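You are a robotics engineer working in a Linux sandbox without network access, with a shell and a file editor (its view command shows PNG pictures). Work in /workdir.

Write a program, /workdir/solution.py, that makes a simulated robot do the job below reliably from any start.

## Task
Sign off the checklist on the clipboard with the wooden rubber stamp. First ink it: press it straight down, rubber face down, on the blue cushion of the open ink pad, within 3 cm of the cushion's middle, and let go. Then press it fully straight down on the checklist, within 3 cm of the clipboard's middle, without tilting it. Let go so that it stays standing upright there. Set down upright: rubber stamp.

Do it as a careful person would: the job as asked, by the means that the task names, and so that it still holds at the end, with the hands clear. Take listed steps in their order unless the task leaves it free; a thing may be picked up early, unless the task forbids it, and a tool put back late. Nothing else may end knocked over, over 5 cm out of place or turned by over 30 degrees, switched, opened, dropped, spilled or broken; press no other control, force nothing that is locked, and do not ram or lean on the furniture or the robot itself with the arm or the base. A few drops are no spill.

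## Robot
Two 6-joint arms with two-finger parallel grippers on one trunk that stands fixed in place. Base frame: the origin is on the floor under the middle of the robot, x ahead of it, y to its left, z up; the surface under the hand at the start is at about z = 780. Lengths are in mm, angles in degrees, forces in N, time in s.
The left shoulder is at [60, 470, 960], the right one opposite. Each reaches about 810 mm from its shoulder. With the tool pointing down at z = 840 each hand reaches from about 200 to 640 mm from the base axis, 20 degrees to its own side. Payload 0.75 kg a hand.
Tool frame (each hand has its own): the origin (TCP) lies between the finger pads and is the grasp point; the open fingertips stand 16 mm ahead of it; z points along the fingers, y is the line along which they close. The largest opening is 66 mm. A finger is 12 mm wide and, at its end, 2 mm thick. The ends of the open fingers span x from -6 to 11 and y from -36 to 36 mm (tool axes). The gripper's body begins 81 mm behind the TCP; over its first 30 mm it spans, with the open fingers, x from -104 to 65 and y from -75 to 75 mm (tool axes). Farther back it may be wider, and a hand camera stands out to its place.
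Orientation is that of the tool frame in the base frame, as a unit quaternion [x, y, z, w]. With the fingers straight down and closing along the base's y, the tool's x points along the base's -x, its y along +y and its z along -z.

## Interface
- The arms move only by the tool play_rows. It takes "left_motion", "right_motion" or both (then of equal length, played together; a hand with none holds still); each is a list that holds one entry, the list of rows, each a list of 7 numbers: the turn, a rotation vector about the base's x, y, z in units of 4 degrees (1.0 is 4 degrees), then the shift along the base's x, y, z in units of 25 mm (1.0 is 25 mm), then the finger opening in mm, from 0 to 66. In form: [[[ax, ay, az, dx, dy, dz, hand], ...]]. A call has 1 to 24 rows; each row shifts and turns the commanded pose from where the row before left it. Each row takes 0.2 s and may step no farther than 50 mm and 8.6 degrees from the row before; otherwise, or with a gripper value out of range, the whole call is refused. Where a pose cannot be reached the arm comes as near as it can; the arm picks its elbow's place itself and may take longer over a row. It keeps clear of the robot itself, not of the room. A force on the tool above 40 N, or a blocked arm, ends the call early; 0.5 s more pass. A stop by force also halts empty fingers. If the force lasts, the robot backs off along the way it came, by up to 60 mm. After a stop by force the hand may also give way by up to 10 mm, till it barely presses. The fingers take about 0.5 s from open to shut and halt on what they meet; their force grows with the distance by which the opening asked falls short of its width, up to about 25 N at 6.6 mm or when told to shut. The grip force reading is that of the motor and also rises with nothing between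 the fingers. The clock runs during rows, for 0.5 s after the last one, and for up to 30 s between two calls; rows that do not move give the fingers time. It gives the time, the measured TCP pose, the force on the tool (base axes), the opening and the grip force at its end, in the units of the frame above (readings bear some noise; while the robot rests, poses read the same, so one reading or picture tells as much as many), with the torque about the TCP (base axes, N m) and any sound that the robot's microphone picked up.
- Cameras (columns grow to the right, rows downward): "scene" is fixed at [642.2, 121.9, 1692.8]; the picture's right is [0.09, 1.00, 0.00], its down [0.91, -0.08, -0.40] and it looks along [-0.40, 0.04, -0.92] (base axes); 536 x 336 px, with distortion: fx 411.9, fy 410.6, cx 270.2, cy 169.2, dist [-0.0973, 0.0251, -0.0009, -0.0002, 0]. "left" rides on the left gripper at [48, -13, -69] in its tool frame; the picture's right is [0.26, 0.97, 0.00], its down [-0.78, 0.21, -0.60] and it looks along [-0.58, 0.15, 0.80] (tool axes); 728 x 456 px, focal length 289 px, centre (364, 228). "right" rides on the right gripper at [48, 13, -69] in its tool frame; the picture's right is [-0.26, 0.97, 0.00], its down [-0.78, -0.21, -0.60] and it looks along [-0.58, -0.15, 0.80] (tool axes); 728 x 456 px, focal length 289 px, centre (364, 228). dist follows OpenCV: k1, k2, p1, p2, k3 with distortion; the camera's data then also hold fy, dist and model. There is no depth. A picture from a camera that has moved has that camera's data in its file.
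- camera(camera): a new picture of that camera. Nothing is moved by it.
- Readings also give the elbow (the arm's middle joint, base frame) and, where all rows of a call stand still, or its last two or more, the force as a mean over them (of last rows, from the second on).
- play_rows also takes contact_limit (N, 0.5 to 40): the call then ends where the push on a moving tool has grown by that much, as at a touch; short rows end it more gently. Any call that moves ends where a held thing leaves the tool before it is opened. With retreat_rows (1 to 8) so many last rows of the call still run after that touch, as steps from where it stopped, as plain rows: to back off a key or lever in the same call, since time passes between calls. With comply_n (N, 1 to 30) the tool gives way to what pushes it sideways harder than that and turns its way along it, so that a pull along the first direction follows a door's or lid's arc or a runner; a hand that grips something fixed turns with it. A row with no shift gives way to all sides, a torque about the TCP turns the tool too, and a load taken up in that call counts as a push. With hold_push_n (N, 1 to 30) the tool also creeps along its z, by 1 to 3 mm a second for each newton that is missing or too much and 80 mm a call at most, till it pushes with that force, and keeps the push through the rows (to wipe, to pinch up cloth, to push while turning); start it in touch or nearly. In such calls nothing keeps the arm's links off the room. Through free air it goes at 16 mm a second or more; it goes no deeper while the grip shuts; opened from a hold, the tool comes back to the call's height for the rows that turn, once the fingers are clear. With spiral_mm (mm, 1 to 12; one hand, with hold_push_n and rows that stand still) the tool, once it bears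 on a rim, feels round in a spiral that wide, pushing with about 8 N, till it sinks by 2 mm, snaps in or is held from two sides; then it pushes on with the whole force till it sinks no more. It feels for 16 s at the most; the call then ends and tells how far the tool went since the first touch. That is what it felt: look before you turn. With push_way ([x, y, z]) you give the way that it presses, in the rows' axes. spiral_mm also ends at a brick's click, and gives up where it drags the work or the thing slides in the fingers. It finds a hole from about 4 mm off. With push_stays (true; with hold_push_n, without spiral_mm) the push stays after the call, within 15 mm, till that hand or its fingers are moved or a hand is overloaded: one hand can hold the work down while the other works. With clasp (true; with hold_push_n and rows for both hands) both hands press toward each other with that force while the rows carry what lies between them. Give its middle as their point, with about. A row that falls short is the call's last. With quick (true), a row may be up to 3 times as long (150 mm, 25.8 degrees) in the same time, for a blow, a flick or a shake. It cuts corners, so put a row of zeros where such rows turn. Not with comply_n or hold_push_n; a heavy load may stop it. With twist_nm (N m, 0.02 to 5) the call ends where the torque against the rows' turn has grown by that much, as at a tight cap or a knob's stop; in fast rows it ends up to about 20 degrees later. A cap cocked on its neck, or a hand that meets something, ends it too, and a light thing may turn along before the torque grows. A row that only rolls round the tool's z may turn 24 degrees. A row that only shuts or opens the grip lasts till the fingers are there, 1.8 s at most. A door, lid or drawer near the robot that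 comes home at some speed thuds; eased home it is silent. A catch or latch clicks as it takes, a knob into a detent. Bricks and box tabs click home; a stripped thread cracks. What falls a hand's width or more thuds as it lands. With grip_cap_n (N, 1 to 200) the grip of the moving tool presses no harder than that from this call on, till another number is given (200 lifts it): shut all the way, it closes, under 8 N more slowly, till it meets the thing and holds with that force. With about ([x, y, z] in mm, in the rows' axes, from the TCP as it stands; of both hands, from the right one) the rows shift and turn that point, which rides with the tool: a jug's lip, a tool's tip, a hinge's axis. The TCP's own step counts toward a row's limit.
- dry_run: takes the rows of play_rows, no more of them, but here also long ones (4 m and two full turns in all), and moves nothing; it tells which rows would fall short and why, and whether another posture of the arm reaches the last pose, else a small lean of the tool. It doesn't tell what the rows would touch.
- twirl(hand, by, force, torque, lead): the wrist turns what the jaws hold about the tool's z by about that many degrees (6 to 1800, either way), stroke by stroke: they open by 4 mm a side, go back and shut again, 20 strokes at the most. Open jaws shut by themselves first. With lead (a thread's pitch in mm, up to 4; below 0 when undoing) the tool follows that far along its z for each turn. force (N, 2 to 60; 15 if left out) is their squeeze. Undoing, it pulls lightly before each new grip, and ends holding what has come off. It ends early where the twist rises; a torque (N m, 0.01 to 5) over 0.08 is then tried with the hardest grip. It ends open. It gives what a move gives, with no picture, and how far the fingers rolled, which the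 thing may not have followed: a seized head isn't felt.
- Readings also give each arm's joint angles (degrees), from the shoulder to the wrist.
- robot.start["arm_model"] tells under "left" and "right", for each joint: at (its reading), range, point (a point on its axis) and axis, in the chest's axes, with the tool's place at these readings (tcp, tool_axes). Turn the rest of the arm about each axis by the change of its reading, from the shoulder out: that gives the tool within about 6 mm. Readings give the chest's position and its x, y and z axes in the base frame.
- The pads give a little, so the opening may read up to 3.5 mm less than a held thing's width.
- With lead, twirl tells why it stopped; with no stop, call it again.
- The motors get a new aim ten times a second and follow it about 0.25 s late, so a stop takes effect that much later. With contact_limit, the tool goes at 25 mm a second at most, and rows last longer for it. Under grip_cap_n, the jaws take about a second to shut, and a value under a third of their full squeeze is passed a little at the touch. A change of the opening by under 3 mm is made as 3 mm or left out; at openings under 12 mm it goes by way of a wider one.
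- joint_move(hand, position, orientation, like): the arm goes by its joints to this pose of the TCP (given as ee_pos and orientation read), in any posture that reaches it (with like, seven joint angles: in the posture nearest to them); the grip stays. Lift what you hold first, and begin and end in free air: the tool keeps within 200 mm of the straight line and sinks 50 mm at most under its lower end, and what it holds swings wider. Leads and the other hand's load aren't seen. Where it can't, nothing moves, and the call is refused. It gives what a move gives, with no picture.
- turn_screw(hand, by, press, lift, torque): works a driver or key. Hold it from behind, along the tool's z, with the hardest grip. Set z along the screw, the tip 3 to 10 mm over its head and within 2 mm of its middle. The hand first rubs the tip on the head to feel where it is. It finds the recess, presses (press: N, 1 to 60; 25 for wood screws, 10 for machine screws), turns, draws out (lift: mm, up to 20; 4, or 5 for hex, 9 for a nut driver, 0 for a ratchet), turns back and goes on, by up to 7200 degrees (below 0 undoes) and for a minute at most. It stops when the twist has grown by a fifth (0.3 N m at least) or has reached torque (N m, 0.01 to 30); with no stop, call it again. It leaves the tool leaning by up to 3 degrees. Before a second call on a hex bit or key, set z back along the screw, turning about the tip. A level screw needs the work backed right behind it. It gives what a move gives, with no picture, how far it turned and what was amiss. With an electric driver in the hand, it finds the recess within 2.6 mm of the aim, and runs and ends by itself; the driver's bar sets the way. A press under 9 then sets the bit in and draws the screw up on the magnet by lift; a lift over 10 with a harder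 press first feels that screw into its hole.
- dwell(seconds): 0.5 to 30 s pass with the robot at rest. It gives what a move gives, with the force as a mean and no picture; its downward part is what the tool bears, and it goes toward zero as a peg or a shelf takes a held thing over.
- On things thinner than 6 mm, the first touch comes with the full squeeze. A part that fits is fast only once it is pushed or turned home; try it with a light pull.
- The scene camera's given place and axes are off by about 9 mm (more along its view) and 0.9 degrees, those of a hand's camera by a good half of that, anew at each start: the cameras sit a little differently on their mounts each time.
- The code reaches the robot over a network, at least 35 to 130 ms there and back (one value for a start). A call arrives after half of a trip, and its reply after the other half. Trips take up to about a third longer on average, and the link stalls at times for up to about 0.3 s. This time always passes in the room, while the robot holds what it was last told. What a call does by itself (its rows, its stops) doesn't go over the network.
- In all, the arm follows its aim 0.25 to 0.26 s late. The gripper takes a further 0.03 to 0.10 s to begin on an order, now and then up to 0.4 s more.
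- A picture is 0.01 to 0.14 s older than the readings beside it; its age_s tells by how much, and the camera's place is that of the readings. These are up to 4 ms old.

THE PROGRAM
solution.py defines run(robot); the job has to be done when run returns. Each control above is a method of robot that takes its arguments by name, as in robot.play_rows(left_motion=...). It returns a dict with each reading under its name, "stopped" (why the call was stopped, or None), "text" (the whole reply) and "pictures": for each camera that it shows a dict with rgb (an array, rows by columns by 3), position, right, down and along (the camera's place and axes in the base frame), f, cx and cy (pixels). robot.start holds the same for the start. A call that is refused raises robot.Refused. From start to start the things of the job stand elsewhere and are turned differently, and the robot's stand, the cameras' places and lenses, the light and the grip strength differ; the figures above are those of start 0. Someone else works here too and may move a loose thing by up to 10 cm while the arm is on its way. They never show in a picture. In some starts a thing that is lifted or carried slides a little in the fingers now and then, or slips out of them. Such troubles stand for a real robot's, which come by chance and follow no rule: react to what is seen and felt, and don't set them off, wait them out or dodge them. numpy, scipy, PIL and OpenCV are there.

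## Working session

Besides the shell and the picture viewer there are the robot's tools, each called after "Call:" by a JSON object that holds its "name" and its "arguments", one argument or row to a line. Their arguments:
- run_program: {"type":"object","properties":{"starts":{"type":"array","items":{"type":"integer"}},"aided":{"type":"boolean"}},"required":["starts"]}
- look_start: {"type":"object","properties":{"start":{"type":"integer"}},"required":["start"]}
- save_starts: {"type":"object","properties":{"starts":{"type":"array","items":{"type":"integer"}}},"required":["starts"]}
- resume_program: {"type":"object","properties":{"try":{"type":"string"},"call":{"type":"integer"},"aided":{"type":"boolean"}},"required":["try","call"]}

Start 0 reads:
clock: 0.0
left_ee_pos: [346.1, 235.2, 1034.2]
left_orientation: [0.001, 1.0, 0.004, -0.005]
left_force: [-0.6, -0.3, 0.3]
left_torque: [-0.02, -0.06, -0.01]
left_opening: 66.0
left_finger_force: 0.1
left_joint angles: [39.4, 2.7, 0.0, 91.7, 0.0, 86.4, 39.3]
left_elbow: [116.9, 422.9, 1257.0]
right_ee_pos: [283.9, -57.4, 1037.9]
right_orientation: [0.0, 1.0, -0.006, -0.003]
right_force: [0.3, -0.1, 0.9]
right_torque: [0.0, -0.02, -0.01]
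right_opening: 66.0
right_finger_force: 0.0
right_joint angles: [61.5, 23.2, 0.0, 61.9, 0.0, 95.7, 61.5]
right_elbow: [143.1, -317.8, 1212.1]
chest position: [0.2, -0.0, 960.0]
chest axes: [[1.0, 0.0, 0.0], [0.0, 1.0, 0.0], [0.0, 0.0, 1.0]]
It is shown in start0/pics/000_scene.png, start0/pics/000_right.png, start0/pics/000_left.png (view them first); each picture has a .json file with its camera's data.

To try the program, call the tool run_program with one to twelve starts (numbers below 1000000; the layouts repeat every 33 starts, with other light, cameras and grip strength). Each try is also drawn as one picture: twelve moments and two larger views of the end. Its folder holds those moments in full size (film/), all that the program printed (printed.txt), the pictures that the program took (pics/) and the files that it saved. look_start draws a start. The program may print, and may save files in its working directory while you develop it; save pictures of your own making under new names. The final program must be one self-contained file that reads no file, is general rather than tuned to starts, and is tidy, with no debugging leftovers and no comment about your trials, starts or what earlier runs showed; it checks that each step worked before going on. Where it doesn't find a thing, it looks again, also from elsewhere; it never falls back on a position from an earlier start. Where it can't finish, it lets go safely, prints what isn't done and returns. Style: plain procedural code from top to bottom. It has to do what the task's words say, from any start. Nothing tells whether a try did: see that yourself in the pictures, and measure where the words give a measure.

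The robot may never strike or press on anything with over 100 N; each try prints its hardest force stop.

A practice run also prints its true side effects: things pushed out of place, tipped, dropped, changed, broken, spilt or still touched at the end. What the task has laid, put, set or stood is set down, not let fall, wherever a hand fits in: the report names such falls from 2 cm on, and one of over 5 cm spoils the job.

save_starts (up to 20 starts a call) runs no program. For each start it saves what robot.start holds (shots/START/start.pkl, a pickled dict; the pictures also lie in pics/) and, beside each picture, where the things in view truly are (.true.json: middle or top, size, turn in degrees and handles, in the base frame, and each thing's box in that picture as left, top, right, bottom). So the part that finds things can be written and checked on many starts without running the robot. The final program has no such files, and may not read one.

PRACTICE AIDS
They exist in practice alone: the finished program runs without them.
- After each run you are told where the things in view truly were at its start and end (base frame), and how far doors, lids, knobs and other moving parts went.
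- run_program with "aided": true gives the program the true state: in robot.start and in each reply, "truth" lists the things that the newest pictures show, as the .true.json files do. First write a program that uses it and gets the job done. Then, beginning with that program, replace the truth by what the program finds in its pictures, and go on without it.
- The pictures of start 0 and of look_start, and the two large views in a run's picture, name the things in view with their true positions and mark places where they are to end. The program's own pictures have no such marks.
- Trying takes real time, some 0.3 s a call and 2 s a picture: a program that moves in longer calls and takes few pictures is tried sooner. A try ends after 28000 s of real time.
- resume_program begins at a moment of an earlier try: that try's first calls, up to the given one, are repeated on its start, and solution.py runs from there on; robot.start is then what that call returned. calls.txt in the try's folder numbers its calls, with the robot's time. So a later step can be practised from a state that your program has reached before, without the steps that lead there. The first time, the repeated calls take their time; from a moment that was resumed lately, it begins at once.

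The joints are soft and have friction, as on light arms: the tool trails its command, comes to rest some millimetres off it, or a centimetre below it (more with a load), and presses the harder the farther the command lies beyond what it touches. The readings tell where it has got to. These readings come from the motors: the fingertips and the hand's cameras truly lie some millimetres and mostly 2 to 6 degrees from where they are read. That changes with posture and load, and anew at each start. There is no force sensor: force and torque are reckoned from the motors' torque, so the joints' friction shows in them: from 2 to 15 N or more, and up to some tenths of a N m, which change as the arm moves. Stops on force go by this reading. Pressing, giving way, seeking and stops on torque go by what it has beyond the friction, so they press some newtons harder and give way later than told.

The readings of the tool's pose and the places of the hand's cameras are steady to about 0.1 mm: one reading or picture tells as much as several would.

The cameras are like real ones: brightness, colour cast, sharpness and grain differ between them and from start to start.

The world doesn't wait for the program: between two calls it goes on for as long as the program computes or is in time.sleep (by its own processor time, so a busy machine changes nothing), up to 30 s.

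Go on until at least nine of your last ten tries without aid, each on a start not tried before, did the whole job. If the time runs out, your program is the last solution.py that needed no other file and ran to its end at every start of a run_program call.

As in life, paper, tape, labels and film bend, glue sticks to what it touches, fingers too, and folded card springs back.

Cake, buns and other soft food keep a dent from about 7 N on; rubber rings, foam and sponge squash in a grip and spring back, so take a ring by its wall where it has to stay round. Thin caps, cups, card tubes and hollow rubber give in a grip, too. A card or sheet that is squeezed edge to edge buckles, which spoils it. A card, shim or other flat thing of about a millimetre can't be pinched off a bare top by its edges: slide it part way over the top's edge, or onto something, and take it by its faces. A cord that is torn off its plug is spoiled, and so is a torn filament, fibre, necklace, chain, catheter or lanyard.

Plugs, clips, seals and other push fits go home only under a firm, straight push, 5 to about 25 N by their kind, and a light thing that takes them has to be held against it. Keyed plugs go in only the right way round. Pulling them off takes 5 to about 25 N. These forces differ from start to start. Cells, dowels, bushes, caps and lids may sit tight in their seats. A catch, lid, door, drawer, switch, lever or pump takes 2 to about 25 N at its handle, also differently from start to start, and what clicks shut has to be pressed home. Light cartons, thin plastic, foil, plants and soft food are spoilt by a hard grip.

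```bash
cd /workdir; ls -laR . | head -50; cat start0/pics/*.json; nproc; python3 -c "import cv2, scipy, numpy; print(cv2.__version__, scipy.__version__, numpy.__version__)"
```

```text
.:
total 16
drwxr-xr-x  4 agent agent 4096 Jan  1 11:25 .
drwxr-xr-x 22 root  root  4096 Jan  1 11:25 ..
drwxr-xr-x  2 agent agent 4096 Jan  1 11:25 pics
drwxr-xr-x  3 agent agent 4096 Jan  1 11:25 start0

./pics:
total 8
drwxr-xr-x 2 agent agent 4096 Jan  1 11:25 .
drwxr-xr-x 4 agent agent 4096 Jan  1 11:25 ..

./start0:
total 12
drwxr-xr-x 3 agent agent 4096 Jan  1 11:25 .
drwxr-xr-x 4 agent agent 4096 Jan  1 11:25 ..
drwxr-xr-x 2 agent agent 4096 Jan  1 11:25 pics

./start0/pics:
total 1112
drwxr-xr-x 2 agent agent   4096 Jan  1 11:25 .
drwxr-xr-x 3 agent agent   4096 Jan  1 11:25 ..
-rw-r--r-- 1 agent agent    196 Jan  1  1970 000_left.json
-rw-r--r-- 1 agent agent 387096 Jan  1  1970 000_left.png
-rw-r--r-- 1 agent agent    197 Jan  1  1970 000_right.json
-rw-r--r-- 1 agent agent 452282 Jan  1  1970 000_right.png
-rw-r--r-- 1 agent agent    273 Jan  1  1970 000_scene.json
-rw-r--r-- 1 agent agent 272326 Jan  1  1970 000_scene.png
{"position": [298.9, 222.5, 1103.4], "right": [-0.2555, 0.9667, 0.0106], "down": [0.7814, 0.2001, 0.5912], "along": [0.5694, 0.1594, -0.8065], "f": 289.1, "cx": 364.0, "cy": 228.0, "age_s": 0.019}{"position": [237.3, -43.9, 1106.3], "right": [0.2554, 0.9668, -0.0128], "down": [0.7793, -0.1981, 0.5945], "along": [0.5722, -0.1618, -0.804], "f": 289.1, "cx": 364.0, "cy": 228.0, "age_s": 0.025}{"position": [642.2, 121.9, 1692.8], "right": [0.089, 0.996, 0.0], "down": [0.9115, -0.0814, -0.4032], "along": [-0.4016, 0.0359, -0.9151], "f": 411.9, "cx": 270.2, "cy": 169.2, "fy": 410.6, "dist": [-0.0973, 0.0251, -0.0009, -0.0002, 0], "model": "radial", "age_s": 0.018}2
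4.12.0 1.16.1 2.3.5
```

View /workdir/start0/pics/000_scene.png

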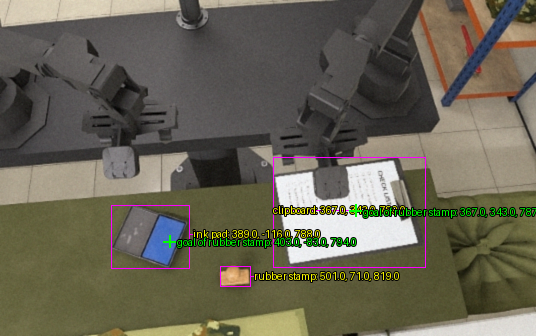

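View /workdir/start0/pics/000_right.png

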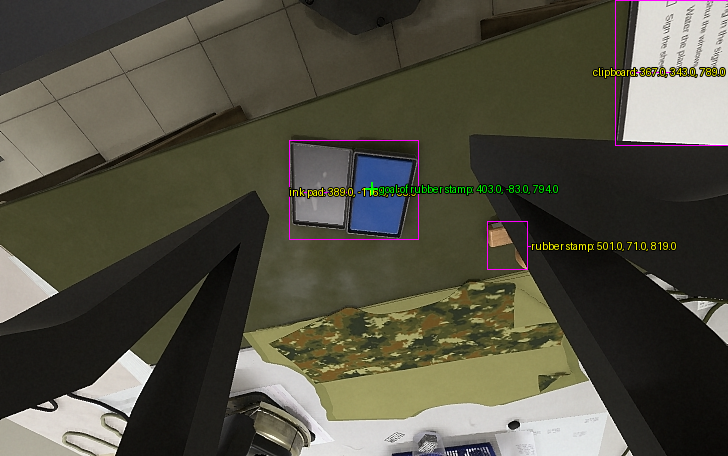

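View /workdir/start0/pics/000_left.png

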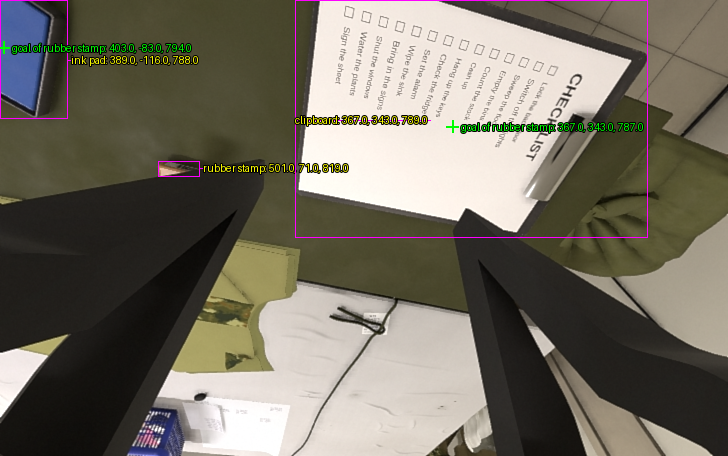

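Call:
{"name": "save_starts", "arguments": {
  "starts": [0,1,2,3,4,5,6,7,8,9,10,11,12,13,14,15,16,17,18,19]
}}

```text
shots/0: start.pkl, pics/000_scene.true.json, pics/000_right.true.json, pics/000_left.true.json
shots/1: start.pkl, pics/000_scene.true.json, pics/000_right.true.json, pics/000_left.true.json
shots/2: start.pkl, pics/000_scene.true.json, pics/000_right.true.json, pics/000_left.true.json
shots/3: start.pkl, pics/000_scene.true.json, pics/000_right.true.json, pics/000_left.true.json
shots/4: start.pkl, pics/000_scene.true.json, pics/000_right.true.json, pics/000_left.true.json
shots/5: start.pkl, pics/000_scene.true.json, pics/000_right.true.json, pics/000_left.true.json
shots/6: start.pkl, pics/000_scene.true.json, pics/000_right.true.json, pics/000_left.true.json
shots/7: start.pkl, pics/000_scene.true.json, pics/000_right.true.json, pics/000_left.true.json
shots/8: start.pkl, pics/000_scene.true.json, pics/000_right.true.json, pics/000_left.true.json
shots/9: start.pkl, pics/000_scene.true.json, pics/000_right.true.json, pics/000_left.true.json
shots/10: start.pkl, pics/000_scene.true.json, pics/000_right.true.json, pics/000_left.true.json
shots/11: start.pkl, pics/000_scene.true.json, pics/000_right.true.json, pics/000_left.true.json
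shots/12: start.pkl, pics/000_scene.true.json, pics/000_right.true.json, pics/000_left.true.json
shots/13: start.pkl, pics/000_scene.true.json, pics/000_right.true.json, pics/000_left.true.json
shots/14: start.pkl, pics/000_scene.true.json, pics/000_right.true.json, pics/000_left.true.json
shots/15: start.pkl, pics/000_scene.true.json, pics/000_right.true.json, pics/000_left.true.json
shots/16: start.pkl, pics/000_scene.true.json, pics/000_right.true.json, pics/000_left.true.json
shots/17: start.pkl, pics/000_scene.true.json, pics/000_right.true.json, pics/000_left.true.json
shots/18: start.pkl, pics/000_scene.true.json, pics/000_right.true.json, pics/000_left.true.json
shots/19: start.pkl, pics/000_scene.true.json, pics/000_right.true.json, pics/000_left.true.json
```

```bash
cd /workdir; ls -R shots | head -40
```

```text
shots:
0
1
10
11
12
13
14
15
16
17
18
19
2
3
4
5
6
7
8
9

shots/0:
pics
start.pkl

shots/0/pics:
000_left.json
000_left.png
000_left.true.json
000_right.json
000_right.png
000_right.true.json
000_scene.json
000_scene.png
000_scene.true.json

shots/1:
pics
start.pkl
```

```bash
cd /workdir; cat shots/0/pics/000_scene.true.json; echo; python3 -c "
import pickle
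s=pickle.load(open('shots/0/start.pkl','rb'))
for k,v in s.items():
    if k=='pictures':
        for c,p in v.items(): print(c,{a:(b if a!='rgb' else b.shape) for a,b in p.items()})
    else: print(k,':',v)
"
```

```text
{"time_s": 0.0, "things": [{"name": "rubber stamp", "centre": [501.0, 71.0, 819.0], "size": [62.0, 32.0, 78.0], "yaw": -90.0, "tilt": 0, "foot_top_z": [780.0, 858.0], "handles": [[501.0, 71.0, 841.0]], "box": [220, 266, 250, 286]}, {"name": "ink pad", "top": [403.0, -83.0, 794.0], "size": [96.0, 58.0], "yaw": 157.0}, {"name": "clipboard", "centre": [367.0, 343.0, 789.0], "size": [228.0, 320.0, 18.0], "yaw": 3.0, "tilt": 0, "foot_top_z": [780.0, 798.0], "box": [273, 157, 425, 267]}, {"name": "ink pad", "centre": [389.0, -116.0, 788.0], "size": [110.0, 144.0, 16.0], "yaw": 157.0, "tilt": 0, "foot_top_z": [780.0, 796.0], "box": [111, 205, 189, 268]}]}
stopped : None
text : clock: 0.0
left_ee_pos: [346.1, 235.2, 1034.2]
left_orientation: [0.001, 1.0, 0.004, -0.005]
left_force: [-0.6, -0.3, 0.3]
left_torque: [-0.02, -0.06, -0.01]
left_opening: 66.0
left_finger_force: 0.1
left_joint angles: [39.4, 2.7, 0.0, 91.7, 0.0, 86.4, 39.3]
left_elbow: [116.9, 422.9, 1257.0]
right_ee_pos: [283.9, -57.4, 1037.9]
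right_orientation: [0.0, 1.0, -0.006, -0.003]
right_force: [0.3, -0.1, 0.9]
right_torque: [0.0, -0.02, -0.01]
right_opening: 66.0
right_finger_force: 0.0
right_joint angles: [61.5, 23.2, 0.0, 61.9, 0.0, 95.7, 61.5]
right_elbow: [143.1, -317.8, 1212.1]
chest position: [0.2, -0.0, 960.0]
chest axes: [[1.0, 0.0, 0.0], [0.0, 1.0, 0.0], [0.0, 0.0, 1.0]]
clock : 0.0
left_ee_pos : [346.1, 235.2, 1034.2]
left_orientation : [0.001, 1.0, 0.004, -0.005]
left_force : [-0.6, -0.3, 0.3]
left_torque : [-0.02, -0.06, -0.01]
left_opening : 66.0
left_finger_force : 0.1
left_joint angles : [39.4, 2.7, 0.0, 91.7, 0.0, 86.4, 39.3]
left_elbow : [116.9, 422.9, 1257.0]
right_ee_pos : [283.9, -57.4, 1037.9]
right_orientation : [0.0, 1.0, -0.006, -0.003]
right_force : [0.3, -0.1, 0.9]
right_torque : [0.0, -0.02, -0.01]
right_opening : 66.0
right_finger_force : 0.0
right_joint angles : [61.5, 23.2, 0.0, 61.9, 0.0, 95.7, 61.5]
right_elbow : [143.1, -317.8, 1212.1]
chest position : [0.2, -0.0, 960.0]
chest axes : [[1.0, 0.0, 0.0], [0.0, 1.0, 0.0], [0.0, 0.0, 1.0]]
scene {'position': array([ 642.2,  121.9, 1692.8]), 'right': array([0.089, 0.996, 0.   ]), 'down': array([ 0.9115, -0.0814, -0.4032]), 'along': array([-0.4016,  0.0359, -0.9151]), 'f': 411.9, 'cx': 270.2, 'cy': 169.2, 'fy': 410.6, 'dist': array([-0.0973,  0.0251, -0.0009, -0.0002,  0.    ]), 'model': 'radial', 'age_s': 0.018, 'rgb': (336, 536, 3)}
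right {'position': array([ 237.3,  -43.9, 1106.3]), 'right': array([ 0.2554,  0.9668, -0.0128]), 'down': array([ 0.7793, -0.1981,  0.5945]), 'along': array([ 0.5722, -0.1618, -0.804 ]), 'f': 289.1, 'cx': 364.0, 'cy': 228.0, 'age_s': 0.025, 'rgb': (456, 728, 3)}
left {'position': array([ 298.9,  222.5, 1103.4]), 'right': array([-0.2555,  0.9667,  0.0106]), 'down': array([0.7814, 0.2001, 0.5912]), 'along': array([ 0.5694,  0.1594, -0.8065]), 'f': 289.1, 'cx': 364.0, 'cy': 228.0, 'age_s': 0.019, 'rgb': (456, 728, 3)}
arm_model : {'left': {'at': [39.41, 2.71, 0.0, 91.67, -0.03, 86.37, 39.3], 'range': [[-175.0, 175.0], [-104.0, 70.0], [0.0, 0.0], [2.0, 178.0], [-175.0, 175.0], [-105.0, 126.0], [-175.0, 175.0]], 'point': [[60.0, 470.0, -48.0], [60.0, 470.0, 0.0], [60.0, 470.0, 0.0], [116.9, 423.2, 296.8], [271.0, 296.6, 281.5], [348.0, 233.3, 273.9], [347.0, 234.2, 169.1]], 'axis': [[0.0, 0.0, -1.0], [0.6349, 0.7726, 0.0], [0.0, 0.0, 0.0], [0.6349, 0.7726, 0.0], [-0.7703, 0.633, 0.0765], [0.6349, 0.7726, 0.0005], [0.0099, -0.0087, 0.9999]], 'slides': [False, False, False, False, False, False, False], 'tcp': [346.1, 235.0, 74.2], 'tool_axes': [[-1.0, 0.0012, 0.0091], [0.0013, 1.0, 0.0087], [-0.0091, 0.0087, -0.9999]]}, 'right': {'at': [61.53, 23.24, 0.0, 61.86, 0.02, 95.67, 61.51], 'range': [[-175.0, 175.0], [-104.0, 70.0], [0.0, 0.0], [2.0, 178.0], [-175.0, 175.0], [-105.0, 126.0], [-175.0, 175.0]], 'point': [[60.0, -470.0, -48.1], [60.0, -470.0, 0.0], [60.0, -470.0, 0.0], [142.5, -317.8, 252.2], [237.5, -142.7, 269.2], [285.0, -55.1, 277.8], [284.3, -56.3, 173.0]], 'axis': [[0.0, 0.0, 1.0], [-0.879, 0.4767, 0.0], [0.0, 0.0, 0.0], [-0.879, 0.4767, 0.0], [0.475, 0.8758, 0.0854], [-0.8791, 0.4767, 0.0004], [-0.0067, -0.0116, -0.9999]], 'slides': [False, False, False, False, False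, False, False], 'tcp': [283.8, -57.4, 78.1], 'tool_axes': [[-1.0, 0.0005, 0.0059], [0.0004, 0.9999, -0.0116], [-0.0059, -0.0116, -0.9999]]}}
```

Call:
{"name": "save_starts", "arguments": {
  "starts": [20,21,22,23,24,25,26,27,28,29,30,31,32,33,34,35,36,37,38,39]
}}

```text
shots/20: start.pkl, pics/000_scene.true.json, pics/000_right.true.json, pics/000_left.true.json
shots/21: start.pkl, pics/000_scene.true.json, pics/000_right.true.json, pics/000_left.true.json
shots/22: start.pkl, pics/000_scene.true.json, pics/000_right.true.json, pics/000_left.true.json
shots/23: start.pkl, pics/000_scene.true.json, pics/000_right.true.json, pics/000_left.true.json
shots/24: start.pkl, pics/000_scene.true.json, pics/000_right.true.json, pics/000_left.true.json
shots/25: start.pkl, pics/000_scene.true.json, pics/000_right.true.json, pics/000_left.true.json
shots/26: start.pkl, pics/000_scene.true.json, pics/000_right.true.json, pics/000_left.true.json
shots/27: start.pkl, pics/000_scene.true.json, pics/000_right.true.json, pics/000_left.true.json
shots/28: start.pkl, pics/000_scene.true.json, pics/000_right.true.json, pics/000_left.true.json
shots/29: start.pkl, pics/000_scene.true.json, pics/000_right.true.json, pics/000_left.true.json
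shots/30: start.pkl, pics/000_scene.true.json, pics/000_right.true.json, pics/000_left.true.json
shots/31: start.pkl, pics/000_scene.true.json, pics/000_right.true.json, pics/000_left.true.json
shots/32: start.pkl, pics/000_scene.true.json, pics/000_right.true.json, pics/000_left.true.json
shots/33: start.pkl, pics/000_scene.true.json, pics/000_right.true.json, pics/000_left.true.json
shots/34: start.pkl, pics/000_scene.true.json, pics/000_right.true.json, pics/000_left.true.json
shots/35: start.pkl, pics/000_scene.true.json, pics/000_right.true.json, pics/000_left.true.json
shots/36: start.pkl, pics/000_scene.true.json, pics/000_right.true.json, pics/000_left.true.json
shots/37: start.pkl, pics/000_scene.true.json, pics/000_right.true.json, pics/000_left.true.json
shots/38: start.pkl, pics/000_scene.true.json, pics/000_right.true.json, pics/000_left.true.json
shots/39: start.pkl, pics/000_scene.true.json, pics/000_right.true.json, pics/000_left.true.json
```

```bash
cd /workdir; cat > tab.py <<'E'
import pickle, json, numpy as np
from PIL import Image, ImageDraw
for s in range(40):
    st=pickle.load(open(f'shots/{s}/start.pkl','rb'))
    T={}
    for c in ['left','right','scene']:
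        for t in json.load(open(f'shots/{s}/pics/000_{c}.true.json'))['things']:
            T[t['name']+('_top' if 'top' in t else '')]=t
    a=T.get('rubber stamp');p=T.get('ink pad_top');c=T.get('clipboard');pb=T.get('ink pad')
    f=lambda t,k: (t[k],t['size'],t['yaw']) if t else None
    print(s,'S',f(a,'centre'),a and a['handles'][0][2],'P',f(p,'top'),'C',f(c,'centre'), [k for k in T if k not in('rubber stamp','ink pad_top','clipboard','ink pad')])
print()
for s in range(40):
    st=pickle.load(open(f'shots/{s}/start.pkl','rb'))
    print(s,st['left_ee_pos'],st['right_ee_pos'],st['chest position'],st['arm_model']['left']['point'][1],st['pictures']['scene']['position'],st['pictures']['scene']['f'],st['pictures']['scene']['rgb'].shape, st['pictures']['left']['f'],st['pictures']['left'].get('dist'))
for k in range(4):
    im=Image.new('RGB',(536*3,336*4))
    for i in range(12):
        s=k*12+i
        if s>=40: break
        st=pickle.load(open(f'shots/{s}/start.pkl','rb'))
        a=Image.fromarray(st['pictures']['scene']['rgb']); ImageDraw.Draw(a).text((5,5),str(s),fill=(255,0,0))
        im.paste(a,(536*(i%3),336*(i//3)))
    im.save(f'sheet{k}.png')
E
python3 tab.py
```

```text
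0 S ([501.0, 71.0, 819.0], [62.0, 32.0, 78.0], -90.0) 841.0 P ([403.0, -83.0, 794.0], [96.0, 58.0], 157.0) C ([367.0, 343.0, 789.0], [228.0, 320.0, 18.0], 3.0) []
1 S ([362.0, -103.0, 819.0], [62.0, 32.0, 78.0], -90.0) 841.0 P ([551.0, -341.0, 794.0], [96.0, 58.0], 145.0) C ([472.0, 175.0, 789.0], [228.0, 320.0, 18.0], 4.0) ['shirt back panel']
2 S ([490.0, -159.0, 819.0], [62.0, 32.0, 78.0], -90.0) 841.0 P ([358.0, -370.0, 794.0], [96.0, 58.0], -69.0) C ([426.0, 159.0, 789.0], [228.0, 320.0, 18.0], 177.0) ['shirt back panel']
3 S ([450.0, -118.0, 819.0], [62.0, 32.0, 78.0], -90.0) 841.0 P ([456.0, -430.0, 794.0], [96.0, 58.0], 144.0) C ([453.0, 116.0, 789.0], [228.0, 320.0, 18.0], -165.0) []
4 S ([518.0, -72.0, 819.0], [62.0, 32.0, 78.0], -90.0) 841.0 P ([364.0, -161.0, 794.0], [96.0, 58.0], -6.0) C ([430.0, 150.0, 789.0], [228.0, 320.0, 18.0], 0.0) ['shirt back panel']
5 S ([327.0, -99.0, 819.0], [62.0, 32.0, 78.0], -90.0) 841.0 P ([319.0, -354.0, 794.0], [96.0, 58.0], -35.0) C ([397.0, 189.0, 789.0], [228.0, 320.0, 18.0], -179.0) ['shirt back panel', 'looped cloth scrap']
6 S ([436.0, -122.0, 819.0], [62.0, 32.0, 78.0], -90.0) 841.0 P ([367.0, -327.0, 794.0], [96.0, 58.0], -101.0) C ([399.0, 110.0, 789.0], [228.0, 320.0, 18.0], -178.0) []
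7 S ([344.0, -172.0, 819.0], [62.0, 32.0, 78.0], -90.0) 841.0 P ([468.0, -154.0, 794.0], [96.0, 58.0], -23.0) C ([425.0, 212.0, 789.0], [228.0, 320.0, 18.0], -2.0) []
8 S ([481.0, 11.0, 819.0], [62.0, 32.0, 78.0], -90.0) 841.0 P ([421.0, -100.0, 794.0], [96.0, 58.0], 131.0) C ([438.0, 432.0, 789.0], [228.0, 320.0, 18.0], 65.0) ['uncut label strip', 'looped cloth scrap', 'bundle ticket']
9 S ([324.0, 163.0, 819.0], [62.0, 32.0, 78.0], -90.0) 841.0 P ([429.0, -4.0, 794.0], [96.0, 58.0], -139.0) C ([416.0, 428.0, 789.0], [228.0, 320.0, 18.0], 177.0) ['looped cloth scrap', 'bundle ticket', 'shirt back panel']
10 S ([444.0, 119.0, 819.0], [62.0, 32.0, 78.0], -90.0) 841.0 P ([461.0, 1.0, 794.0], [96.0, 58.0], 157.0) C ([445.0, 444.0, 789.0], [228.0, 320.0, 18.0], 110.0) ['shirt back panel', 'looped cloth scrap', 'bundle ticket']
11 S ([394.0, -29.0, 819.0], [62.0, 32.0, 78.0], -90.0) 841.0 P ([367.0, -197.0, 794.0], [96.0, 58.0], -67.0) C ([385.0, 281.0, 789.0], [228.0, 320.0, 18.0], 170.0) ['shirt back panel']
12 S ([311.0, -194.0, 819.0], [62.0, 32.0, 78.0], -90.0) 841.0 P ([486.0, -488.0, 794.0], [96.0, 58.0], 93.0) C ([377.0, 42.0, 789.0], [228.0, 320.0, 18.0], -11.0) ['shirt back panel']
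13 S ([454.0, -108.0, 819.0], [62.0, 32.0, 78.0], -90.0) 841.0 P ([395.0, -272.0, 794.0], [96.0, 58.0], 114.0) C ([394.0, 99.0, 789.0], [228.0, 320.0, 18.0], 0.0) ['shirt back panel']
14 S ([301.0, -290.0, 819.0], [62.0, 32.0, 78.0], -90.0) 841.0 P ([508.0, -252.0, 794.0], [96.0, 58.0], 107.0) C ([412.0, 39.0, 789.0], [228.0, 320.0, 18.0], -170.0) ['shirt back panel']
15 S ([512.0, -161.0, 819.0], [62.0, 32.0, 78.0], -90.0) 841.0 P ([425.0, -212.0, 794.0], [96.0, 58.0], 69.0) C ([378.0, 257.0, 789.0], [228.0, 320.0, 18.0], 178.0) []
16 S ([498.0, 125.0, 819.0], [62.0, 32.0, 78.0], -90.0) 841.0 P ([417.0, -48.0, 794.0], [96.0, 58.0], 47.0) C ([383.0, 459.0, 789.0], [228.0, 320.0, 18.0], -87.0) ['shirt back panel', 'looped cloth scrap', 'bundle ticket']
17 S ([350.0, 51.0, 819.0], [62.0, 32.0, 78.0], -90.0) 841.0 P ([449.0, -3.0, 794.0], [96.0, 58.0], -170.0) C ([363.0, 299.0, 789.0], [228.0, 320.0, 18.0], -174.0) ['looped cloth scrap', 'bundle ticket']
18 S ([461.0, 6.0, 819.0], [62.0, 32.0, 78.0], -90.0) 841.0 P ([308.0, -88.0, 794.0], [96.0, 58.0], 163.0) C ([359.0, 313.0, 789.0], [228.0, 320.0, 18.0], 11.0) ['uncut label strip', 'looped cloth scrap', 'bundle ticket']
19 S ([378.0, 73.0, 819.0], [62.0, 32.0, 78.0], -90.0) 841.0 P ([528.0, -59.0, 794.0], [96.0, 58.0], -27.0) C ([506.0, 383.0, 789.0], [228.0, 320.0, 18.0], 1.0) ['looped cloth scrap', 'bundle ticket']
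20 S ([380.0, 118.0, 819.0], [62.0, 32.0, 78.0], -90.0) 841.0 P ([475.0, -174.0, 794.0], [96.0, 58.0], 77.0) C ([421.0, 351.0, 789.0], [228.0, 320.0, 18.0], 178.0) ['looped cloth scrap']
21 S ([362.0, -20.0, 819.0], [62.0, 32.0, 78.0], -90.0) 841.0 P ([469.0, -139.0, 794.0], [96.0, 58.0], -161.0) C ([381.0, 236.0, 789.0], [228.0, 320.0, 18.0], -11.0) ['looped cloth scrap']
22 S ([507.0, -89.0, 819.0], [62.0, 32.0, 78.0], -90.0) 841.0 P ([535.0, -251.0, 794.0], [96.0, 58.0], 126.0) C ([444.0, 130.0, 789.0], [228.0, 320.0, 18.0], -176.0) ['shirt back panel']
23 S ([529.0, 175.0, 819.0], [62.0, 32.0, 78.0], -90.0) 841.0 P ([436.0, 34.0, 794.0], [96.0, 58.0], 168.0) C ([500.0, 372.0, 789.0], [228.0, 320.0, 18.0], 106.0) []
24 S ([446.0, 58.0, 819.0], [62.0, 32.0, 78.0], -90.0) 841.0 P ([369.0, -127.0, 794.0], [96.0, 58.0], -82.0) C ([482.0, 423.0, 789.0], [228.0, 320.0, 18.0], -1.0) ['looped cloth scrap', 'bundle ticket', 'shirt back panel']
25 S ([514.0, -197.0, 819.0], [62.0, 32.0, 78.0], -90.0) 841.0 P ([437.0, -394.0, 794.0], [96.0, 58.0], 87.0) C ([469.0, 62.0, 789.0], [228.0, 320.0, 18.0], 166.0) ['shirt back panel']
26 S ([491.0, -141.0, 819.0], [62.0, 32.0, 78.0], -90.0) 841.0 P ([415.0, -227.0, 794.0], [96.0, 58.0], -175.0) C ([364.0, 186.0, 789.0], [228.0, 320.0, 18.0], -171.0) ['shirt back panel']
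27 S ([296.0, -110.0, 819.0], [62.0, 32.0, 78.0], -90.0) 841.0 P ([430.0, -66.0, 794.0], [96.0, 58.0], -115.0) C ([412.0, 208.0, 789.0], [228.0, 320.0, 18.0], -90.0) []
28 S ([293.0, 202.0, 819.0], [62.0, 32.0, 78.0], -90.0) 841.0 P ([430.0, -52.0, 794.0], [96.0, 58.0], -26.0) C ([463.0, 415.0, 789.0], [228.0, 320.0, 18.0], -89.0) ['looped cloth scrap', 'bundle ticket']
29 S ([442.0, -143.0, 819.0], [62.0, 32.0, 78.0], -90.0) 841.0 P ([412.0, -303.0, 794.0], [96.0, 58.0], -107.0) C ([390.0, 207.0, 789.0], [228.0, 320.0, 18.0], -17.0) ['shirt back panel']
30 S ([293.0, -101.0, 819.0], [62.0, 32.0, 78.0], -90.0) 841.0 P ([416.0, -361.0, 794.0], [96.0, 58.0], 34.0) C ([428.0, 196.0, 789.0], [228.0, 320.0, 18.0], 176.0) ['shirt back panel']
31 S ([307.0, 136.0, 819.0], [62.0, 32.0, 78.0], -90.0) 841.0 P ([440.0, 34.0, 794.0], [96.0, 58.0], -165.0) C ([424.0, 412.0, 789.0], [228.0, 320.0, 18.0], 170.0) ['looped cloth scrap', 'bundle ticket', 'shirt back panel']
32 S ([319.0, 26.0, 819.0], [62.0, 32.0, 78.0], -90.0) 841.0 P ([485.0, -106.0, 794.0], [96.0, 58.0], -18.0) C ([450.0, 312.0, 789.0], [228.0, 320.0, 18.0], -178.0) ['looped cloth scrap', 'bundle ticket', 'shirt back panel']
33 S ([501.0, 71.0, 819.0], [62.0, 32.0, 78.0], -90.0) 841.0 P ([403.0, -83.0, 794.0], [96.0, 58.0], 157.0) C ([367.0, 343.0, 789.0], [228.0, 320.0, 18.0], 3.0) ['looped cloth scrap', 'bundle ticket']
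34 S ([362.0, -103.0, 819.0], [62.0, 32.0, 78.0], -90.0) 841.0 P ([551.0, -341.0, 794.0], [96.0, 58.0], 145.0) C ([472.0, 175.0, 789.0], [228.0, 320.0, 18.0], 4.0) []
35 S ([490.0, -159.0, 819.0], [62.0, 32.0, 78.0], -90.0) 841.0 P ([358.0, -370.0, 794.0], [96.0, 58.0], -69.0) C ([426.0, 159.0, 789.0], [228.0, 320.0, 18.0], 177.0) ['shirt back panel', 'uncut label strip']
36 S ([450.0, -118.0, 819.0], [62.0, 32.0, 78.0], -90.0) 841.0 P ([456.0, -430.0, 794.0], [96.0, 58.0], 144.0) C ([453.0, 116.0, 789.0], [228.0, 320.0, 18.0], -165.0) []
37 S ([518.0, -72.0, 819.0], [62.0, 32.0, 78.0], -90.0) 841.0 P ([364.0, -161.0, 794.0], [96.0, 58.0], -6.0) C ([430.0, 150.0, 789.0], [228.0, 320.0, 18.0], 0.0) ['shirt back panel']
38 S ([327.0, -99.0, 819.0], [62.0, 32.0, 78.0], -90.0) 841.0 P ([319.0, -354.0, 794.0], [96.0, 58.0], -35.0) C ([397.0, 189.0, 789.0], [228.0, 320.0, 18.0], -179.0) ['shirt back panel']
39 S ([436.0, -122.0, 819.0], [62.0, 32.0, 78.0], -90.0) 841.0 P ([367.0, -327.0, 794.0], [96.0, 58.0], -101.0) C ([399.0, 110.0, 789.0], [228.0, 320.0, 18.0], -178.0) ['shirt back panel']

0 [346.1, 235.2, 1034.2] [283.9, -57.4, 1037.9] [0.2, -0.0, 960.0] [60.0, 470.0, 0.0] [ 642.2  121.9 1692.8] 411.9 (336, 536, 3) 289.1 None
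1 [339.6, 100.7, 1020.7] [453.1, -368.5, 986.1] [-0.1, -0.1, 959.9] [60.0, 470.0, 0.0] [ 648.2  241.7 2137.4] 411.9 (336, 536, 3) 289.1 None
2 [353.0, 30.0, 985.9] [412.2, -343.8, 1034.4] [-0.1, -0.1, 960.0] [60.0, 470.0, 0.0] [ 211.3  -59.8 1784.3] 411.9 (336, 536, 3) 289.1 None
3 [351.8, 42.4, 1035.3] [361.8, -257.0, 1074.3] [-0.0, -0.1, 960.1] [60.0, 470.0, 0.0] [ 483.5 -244.6 1797.4] 320.8 (336, 536, 3) 289.1 None
4 [342.0, 93.1, 1003.5] [359.6, -213.8, 1022.5] [-0.1, -0.1, 960.1] [60.0, 470.0, 0.0] [ 500.8  279.9 1999.9] 411.9 (336, 536, 3) 289.1 None
5 [351.6, 34.4, 955.2] [347.8, -232.3, 1037.7] [-0.2, -0.3, 960.1] [60.0, 470.0, 0.0] [  -2.9 -179.6 1729.3] 350.6 (336, 536, 3) 289.1 None
6 [289.9, 11.9, 1050.3] [395.6, -357.3, 1070.2] [0.0, -0.1, 960.0] [60.0, 470.0, 0.0] [ 162.1   79.9 1724.9] 314.6 (336, 536, 3) 289.1 None
7 [324.8, 139.4, 1001.8] [315.6, -161.3, 1054.5] [0.1, 0.2, 960.0] [60.0, 470.0, 0.0] [ 330.2  219.6 1754.5] 350.0 (336, 536, 3) 289.1 None
8 [436.3, 348.8, 1011.7] [377.0, -642.0, 942.1] [-0.1, -0.0, 959.9] [60.0, 470.0, 0.0] [ 149.8 -111.1 2009.9] 411.9 (336, 536, 3) 289.1 None
9 [351.4, 470.8, 1006.6] [288.2, 23.3, 954.4] [0.2, 0.1, 959.9] [60.0, 470.0, 0.0] [ 125.5  236.9 1745.9] 411.9 (336, 536, 3) 289.1 None
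10 [419.7, 364.3, 1064.9] [353.5, 12.9, 954.3] [0.1, -0.1, 960.0] [60.0, 470.0, 0.0] [ 452.7  549.7 1746.3] 298.2 (336, 536, 3) 289.1 None
11 [322.4, 146.7, 1044.7] [322.1, -146.1, 1037.3] [-0.0, -0.1, 959.9] [60.0, 470.0, 0.0] [ 606.6  256.3 1714.1] 382.0 (336, 536, 3) 289.1 None
12 [287.7, -35.8, 955.0] [305.6, -409.1, 1082.0] [-0.0, -0.2, 959.9] [60.0, 470.0, 0.0] [ 234.1  -53.1 1834. ] 280.2 (336, 536, 3) 289.1 None
13 [346.2, 73.2, 1028.2] [453.2, -296.3, 993.4] [-0.2, 0.2, 960.1] [60.0, 470.0, 0.0] [ 461.6 -126.7 1715. ] 411.9 (336, 536, 3) 289.1 None
14 [352.3, 26.0, 954.3] [348.9, -370.1, 981.1] [-0.1, 0.0, 960.1] [60.0, 470.0, 0.0] [ 325.3 -286.6 1719.4] 350.2 (336, 536, 3) 289.1 None
15 [330.4, 128.5, 1038.1] [315.3, -161.4, 1061.6] [0.0, 0.1, 960.0] [60.0, 470.0, 0.0] [ 428.4   96.3 1777.6] 411.9 (336, 536, 3) 289.1 None
16 [340.5, 292.2, 1043.2] [353.8, 3.8, 954.6] [0.3, -0.1, 960.0] [60.0, 470.0, 0.0] [ 334.5   44.7 2132.5] 411.9 (336, 536, 3) 289.1 None
17 [398.7, 381.2, 1076.9] [289.5, -13.9, 1049.5] [-0.1, -0.0, 960.2] [60.0, 470.0, 0.0] [  72.   194.8 1690.3] 411.9 (336, 536, 3) 289.1 None
18 [373.2, 303.7, 1069.6] [370.2, -659.3, 1023.2] [-0.0, -0.1, 959.9] [60.0, 470.0, 0.0] [ 121.   -75.8 1968. ] 387.3 (336, 536, 3) 289.1 None
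19 [464.5, 318.9, 1000.7] [351.2, -45.8, 1007.4] [0.0, 0.0, 960.0] [60.0, 470.0, 0.0] [ 123.5  395.5 2095.7] 411.9 (336, 536, 3) 289.1 None
20 [322.8, 266.8, 1073.6] [288.0, -33.6, 1048.5] [0.0, 0.1, 959.9] [60.0, 470.0, 0.0] [ 778.9  325.  2072.1] 411.9 (336, 536, 3) 289.1 None
21 [377.3, 179.5, 1007.7] [277.4, -82.1, 1045.2] [-0.0, 0.3, 960.0] [60.0, 470.0, 0.0] [  11.2  230.9 1708.3] 388.1 (336, 536, 3) 289.1 None
22 [271.6, 101.5, 1067.9] [395.4, -221.6, 993.9] [0.1, -0.1, 960.1] [60.0, 470.0, 0.0] [ 550.9  -50.1 1756.4] 411.9 (336, 536, 3) 289.1 None
23 [341.1, 386.9, 1035.5] [288.7, 19.3, 954.3] [0.0, 0.0, 959.9] [60.0, 470.0, 0.0] [ 347.6  286.5 1767. ] 411.9 (336, 536, 3) 289.1 None
24 [403.6, 307.5, 997.2] [349.7, -52.6, 1018.9] [0.2, 0.1, 960.0] [60.0, 470.0, 0.0] [ 214.1  262.5 1834.1] 364.1 (336, 536, 3) 289.1 None
25 [288.6, 29.6, 1053.0] [424.7, -351.5, 1003.3] [0.2, -0.1, 959.9] [60.0, 470.0, 0.0] [ 547.2  -30.7 1753.8] 411.9 (336, 536, 3) 289.1 None
26 [273.2, 97.3, 1071.4] [352.7, -225.3, 1020.1] [-0.0, -0.0, 960.0] [60.0, 470.0, 0.0] [ 366.1  184.3 2102.5] 411.9 (336, 536, 3) 289.1 None
27 [309.1, 173.4, 1055.9] [323.2, -144.5, 1034.7] [0.1, 0.1, 960.1] [60.0, 470.0, 0.0] [ 285.   209.1 1720.5] 368.3 (336, 536, 3) 289.1 None
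28 [385.0, 363.6, 1048.1] [289.8, -7.5, 1040.0] [0.0, -0.0, 960.0] [60.0, 470.0, 0.0] [ 763.8  167.8 2042.2] 411.9 (336, 536, 3) 289.1 None
29 [350.3, 48.7, 975.6] [424.9, -328.3, 1046.7] [-0.1, 0.1, 960.0] [60.0, 470.0, 0.0] [ 460.4  187.7 1776.7] 370.7 (336, 536, 3) 289.1 None
30 [351.6, 44.1, 1024.8] [352.4, -224.9, 987.8] [0.1, 0.1, 959.9] [60.0, 470.0, 0.0] [ 272.7 -153.6 2175.8] 411.9 (336, 536, 3) 289.1 None
31 [352.5, 375.8, 1029.1] [288.4, 21.0, 954.6] [-0.1, 0.1, 959.9] [60.0, 470.0, 0.0] [ 443.2  390.9 1729.2] 332.1 (336, 536, 3) 289.1 None
32 [419.4, 334.3, 1048.0] [342.0, -90.0, 988.0] [-0.1, 0.2, 960.1] [60.0, 470.0, 0.0] [ 192.7  331.6 2122.3] 411.9 (336, 536, 3) 289.1 None
33 [405.0, 272.8, 1035.6] [284.8, -54.4, 1062.8] [0.0, -0.1, 960.1] [60.0, 470.0, 0.0] [ 396.9  385.3 1731.7] 310.3 (336, 536, 3) 289.1 None
34 [285.5, 51.6, 1044.2] [331.1, -256.1, 1079.1] [-0.1, -0.1, 959.9] [60.0, 470.0, 0.0] [ 541.3  -19.7 1832. ] 411.9 (336, 536, 3) 289.1 None
35 [353.6, 21.9, 985.4] [446.8, -370.6, 998.0] [-0.1, 0.2, 959.9] [60.0, 470.0, 0.0] [ 224.1  -12.6 1785.2] 326.9 (336, 536, 3) 289.1 None
36 [286.4, 48.2, 1048.5] [412.5, -359.8, 1011.9] [0.0, -0.2, 960.0] [60.0, 470.0, 0.0] [ 515.2   26.6 1800. ] 411.9 (336, 536, 3) 289.1 None
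37 [338.2, 106.7, 1044.2] [328.8, -131.9, 1028.6] [-0.1, -0.1, 960.1] [60.0, 470.0, 0.0] [ 537.7  204.4 1650.7] 365.6 (336, 536, 3) 289.1 None
38 [352.6, 27.4, 1005.3] [441.7, -336.9, 1023.7] [-0.1, 0.0, 960.0] [60.0, 470.0, 0.0] [ 346.8  -71.7 1795.3] 411.9 (336, 536, 3) 289.1 None
39 [353.5, 13.6, 954.7] [427.1, -417.3, 1072.7] [0.0, 0.1, 960.0] [60.0, 470.0, 0.0] [ 630.2  -16.6 1703.8] 411.9 (336, 536, 3) 289.1 None
```

View /workdir/sheet0.png

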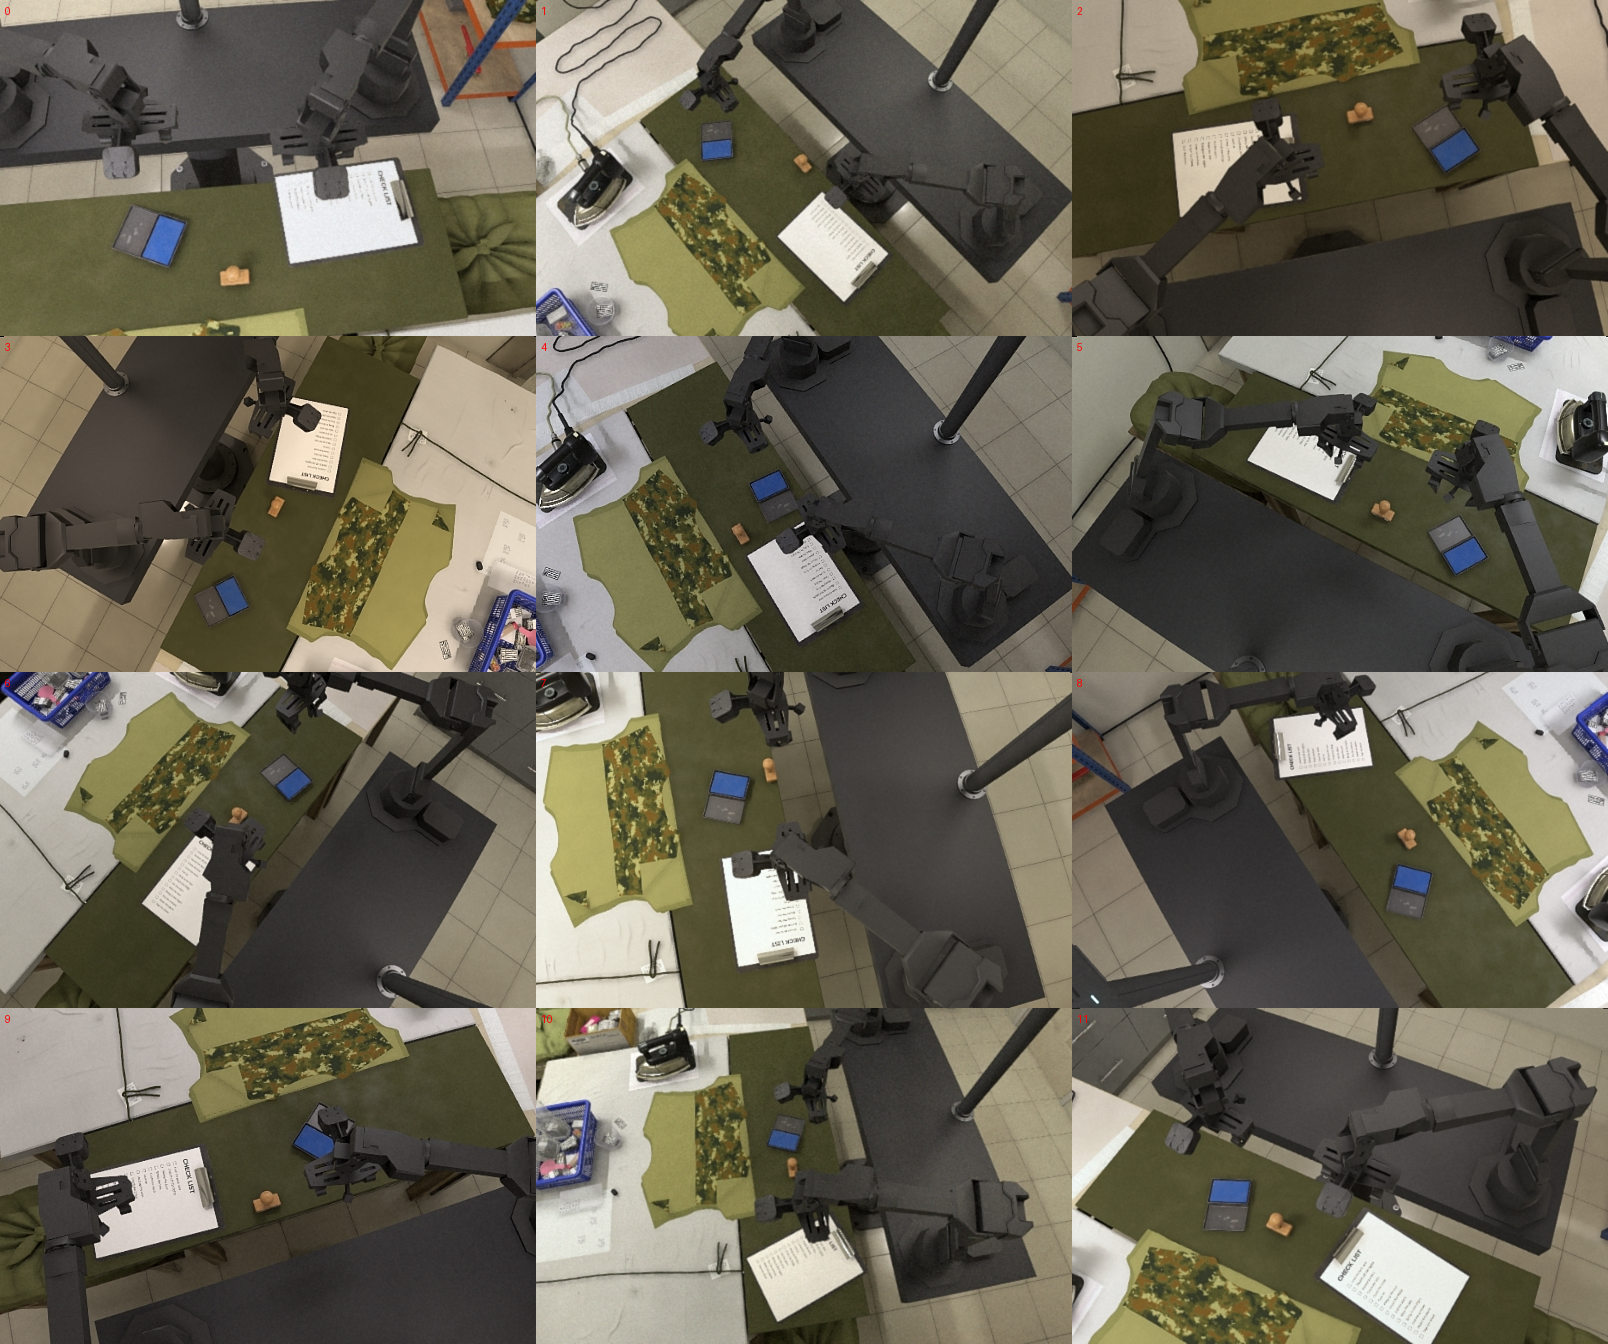

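```bash
cd /workdir; cat > crop.py <<'E'
import pickle, json, numpy as np
from PIL import Image, ImageDraw
crops=[]
for s in range(40):
    st=pickle.load(open(f'shots/{s}/start.pkl','rb'))
    for c in ['left','right']:
        for t in json.load(open(f'shots/{s}/pics/000_{c}.true.json'))['things']:
            if t['name']=='rubber stamp':
                b=t['box']; cx=(b[0]+b[2])//2; cy=(b[1]+b[3])//2
                a=Image.fromarray(st['pictures'][c]['rgb']).crop((cx-65,cy-65,cx+65,cy+65)).resize((260,260),Image.LANCZOS)
                ImageDraw.Draw(a).text((5,5),f'{s} {c}',fill=(255,0,0))
                crops.append(((b[2]-b[0])*(b[3]-b[1]),a))
crops.sort(key=lambda x:-x[0])
im=Image.new('RGB',(260*6,260*5))
for i,(_,a) in enumerate(crops[:30]): im.paste(a,(260*(i%6),260*(i//6)))
im.save('crops.png'); print(len(crops))
E
python3 crop.py
```

```text
Traceback (most recent call last):
  File "/workdir/crop.py", line 9, in <module>
    b=t['box']; cx=(b[0]+b[2])//2; cy=(b[1]+b[3])//2
      ~^^^^^^^
KeyError: 'box'
```

View /workdir/crops.png

```text
The path /workdir/crops.png does not exist. Please provide a valid path.
```

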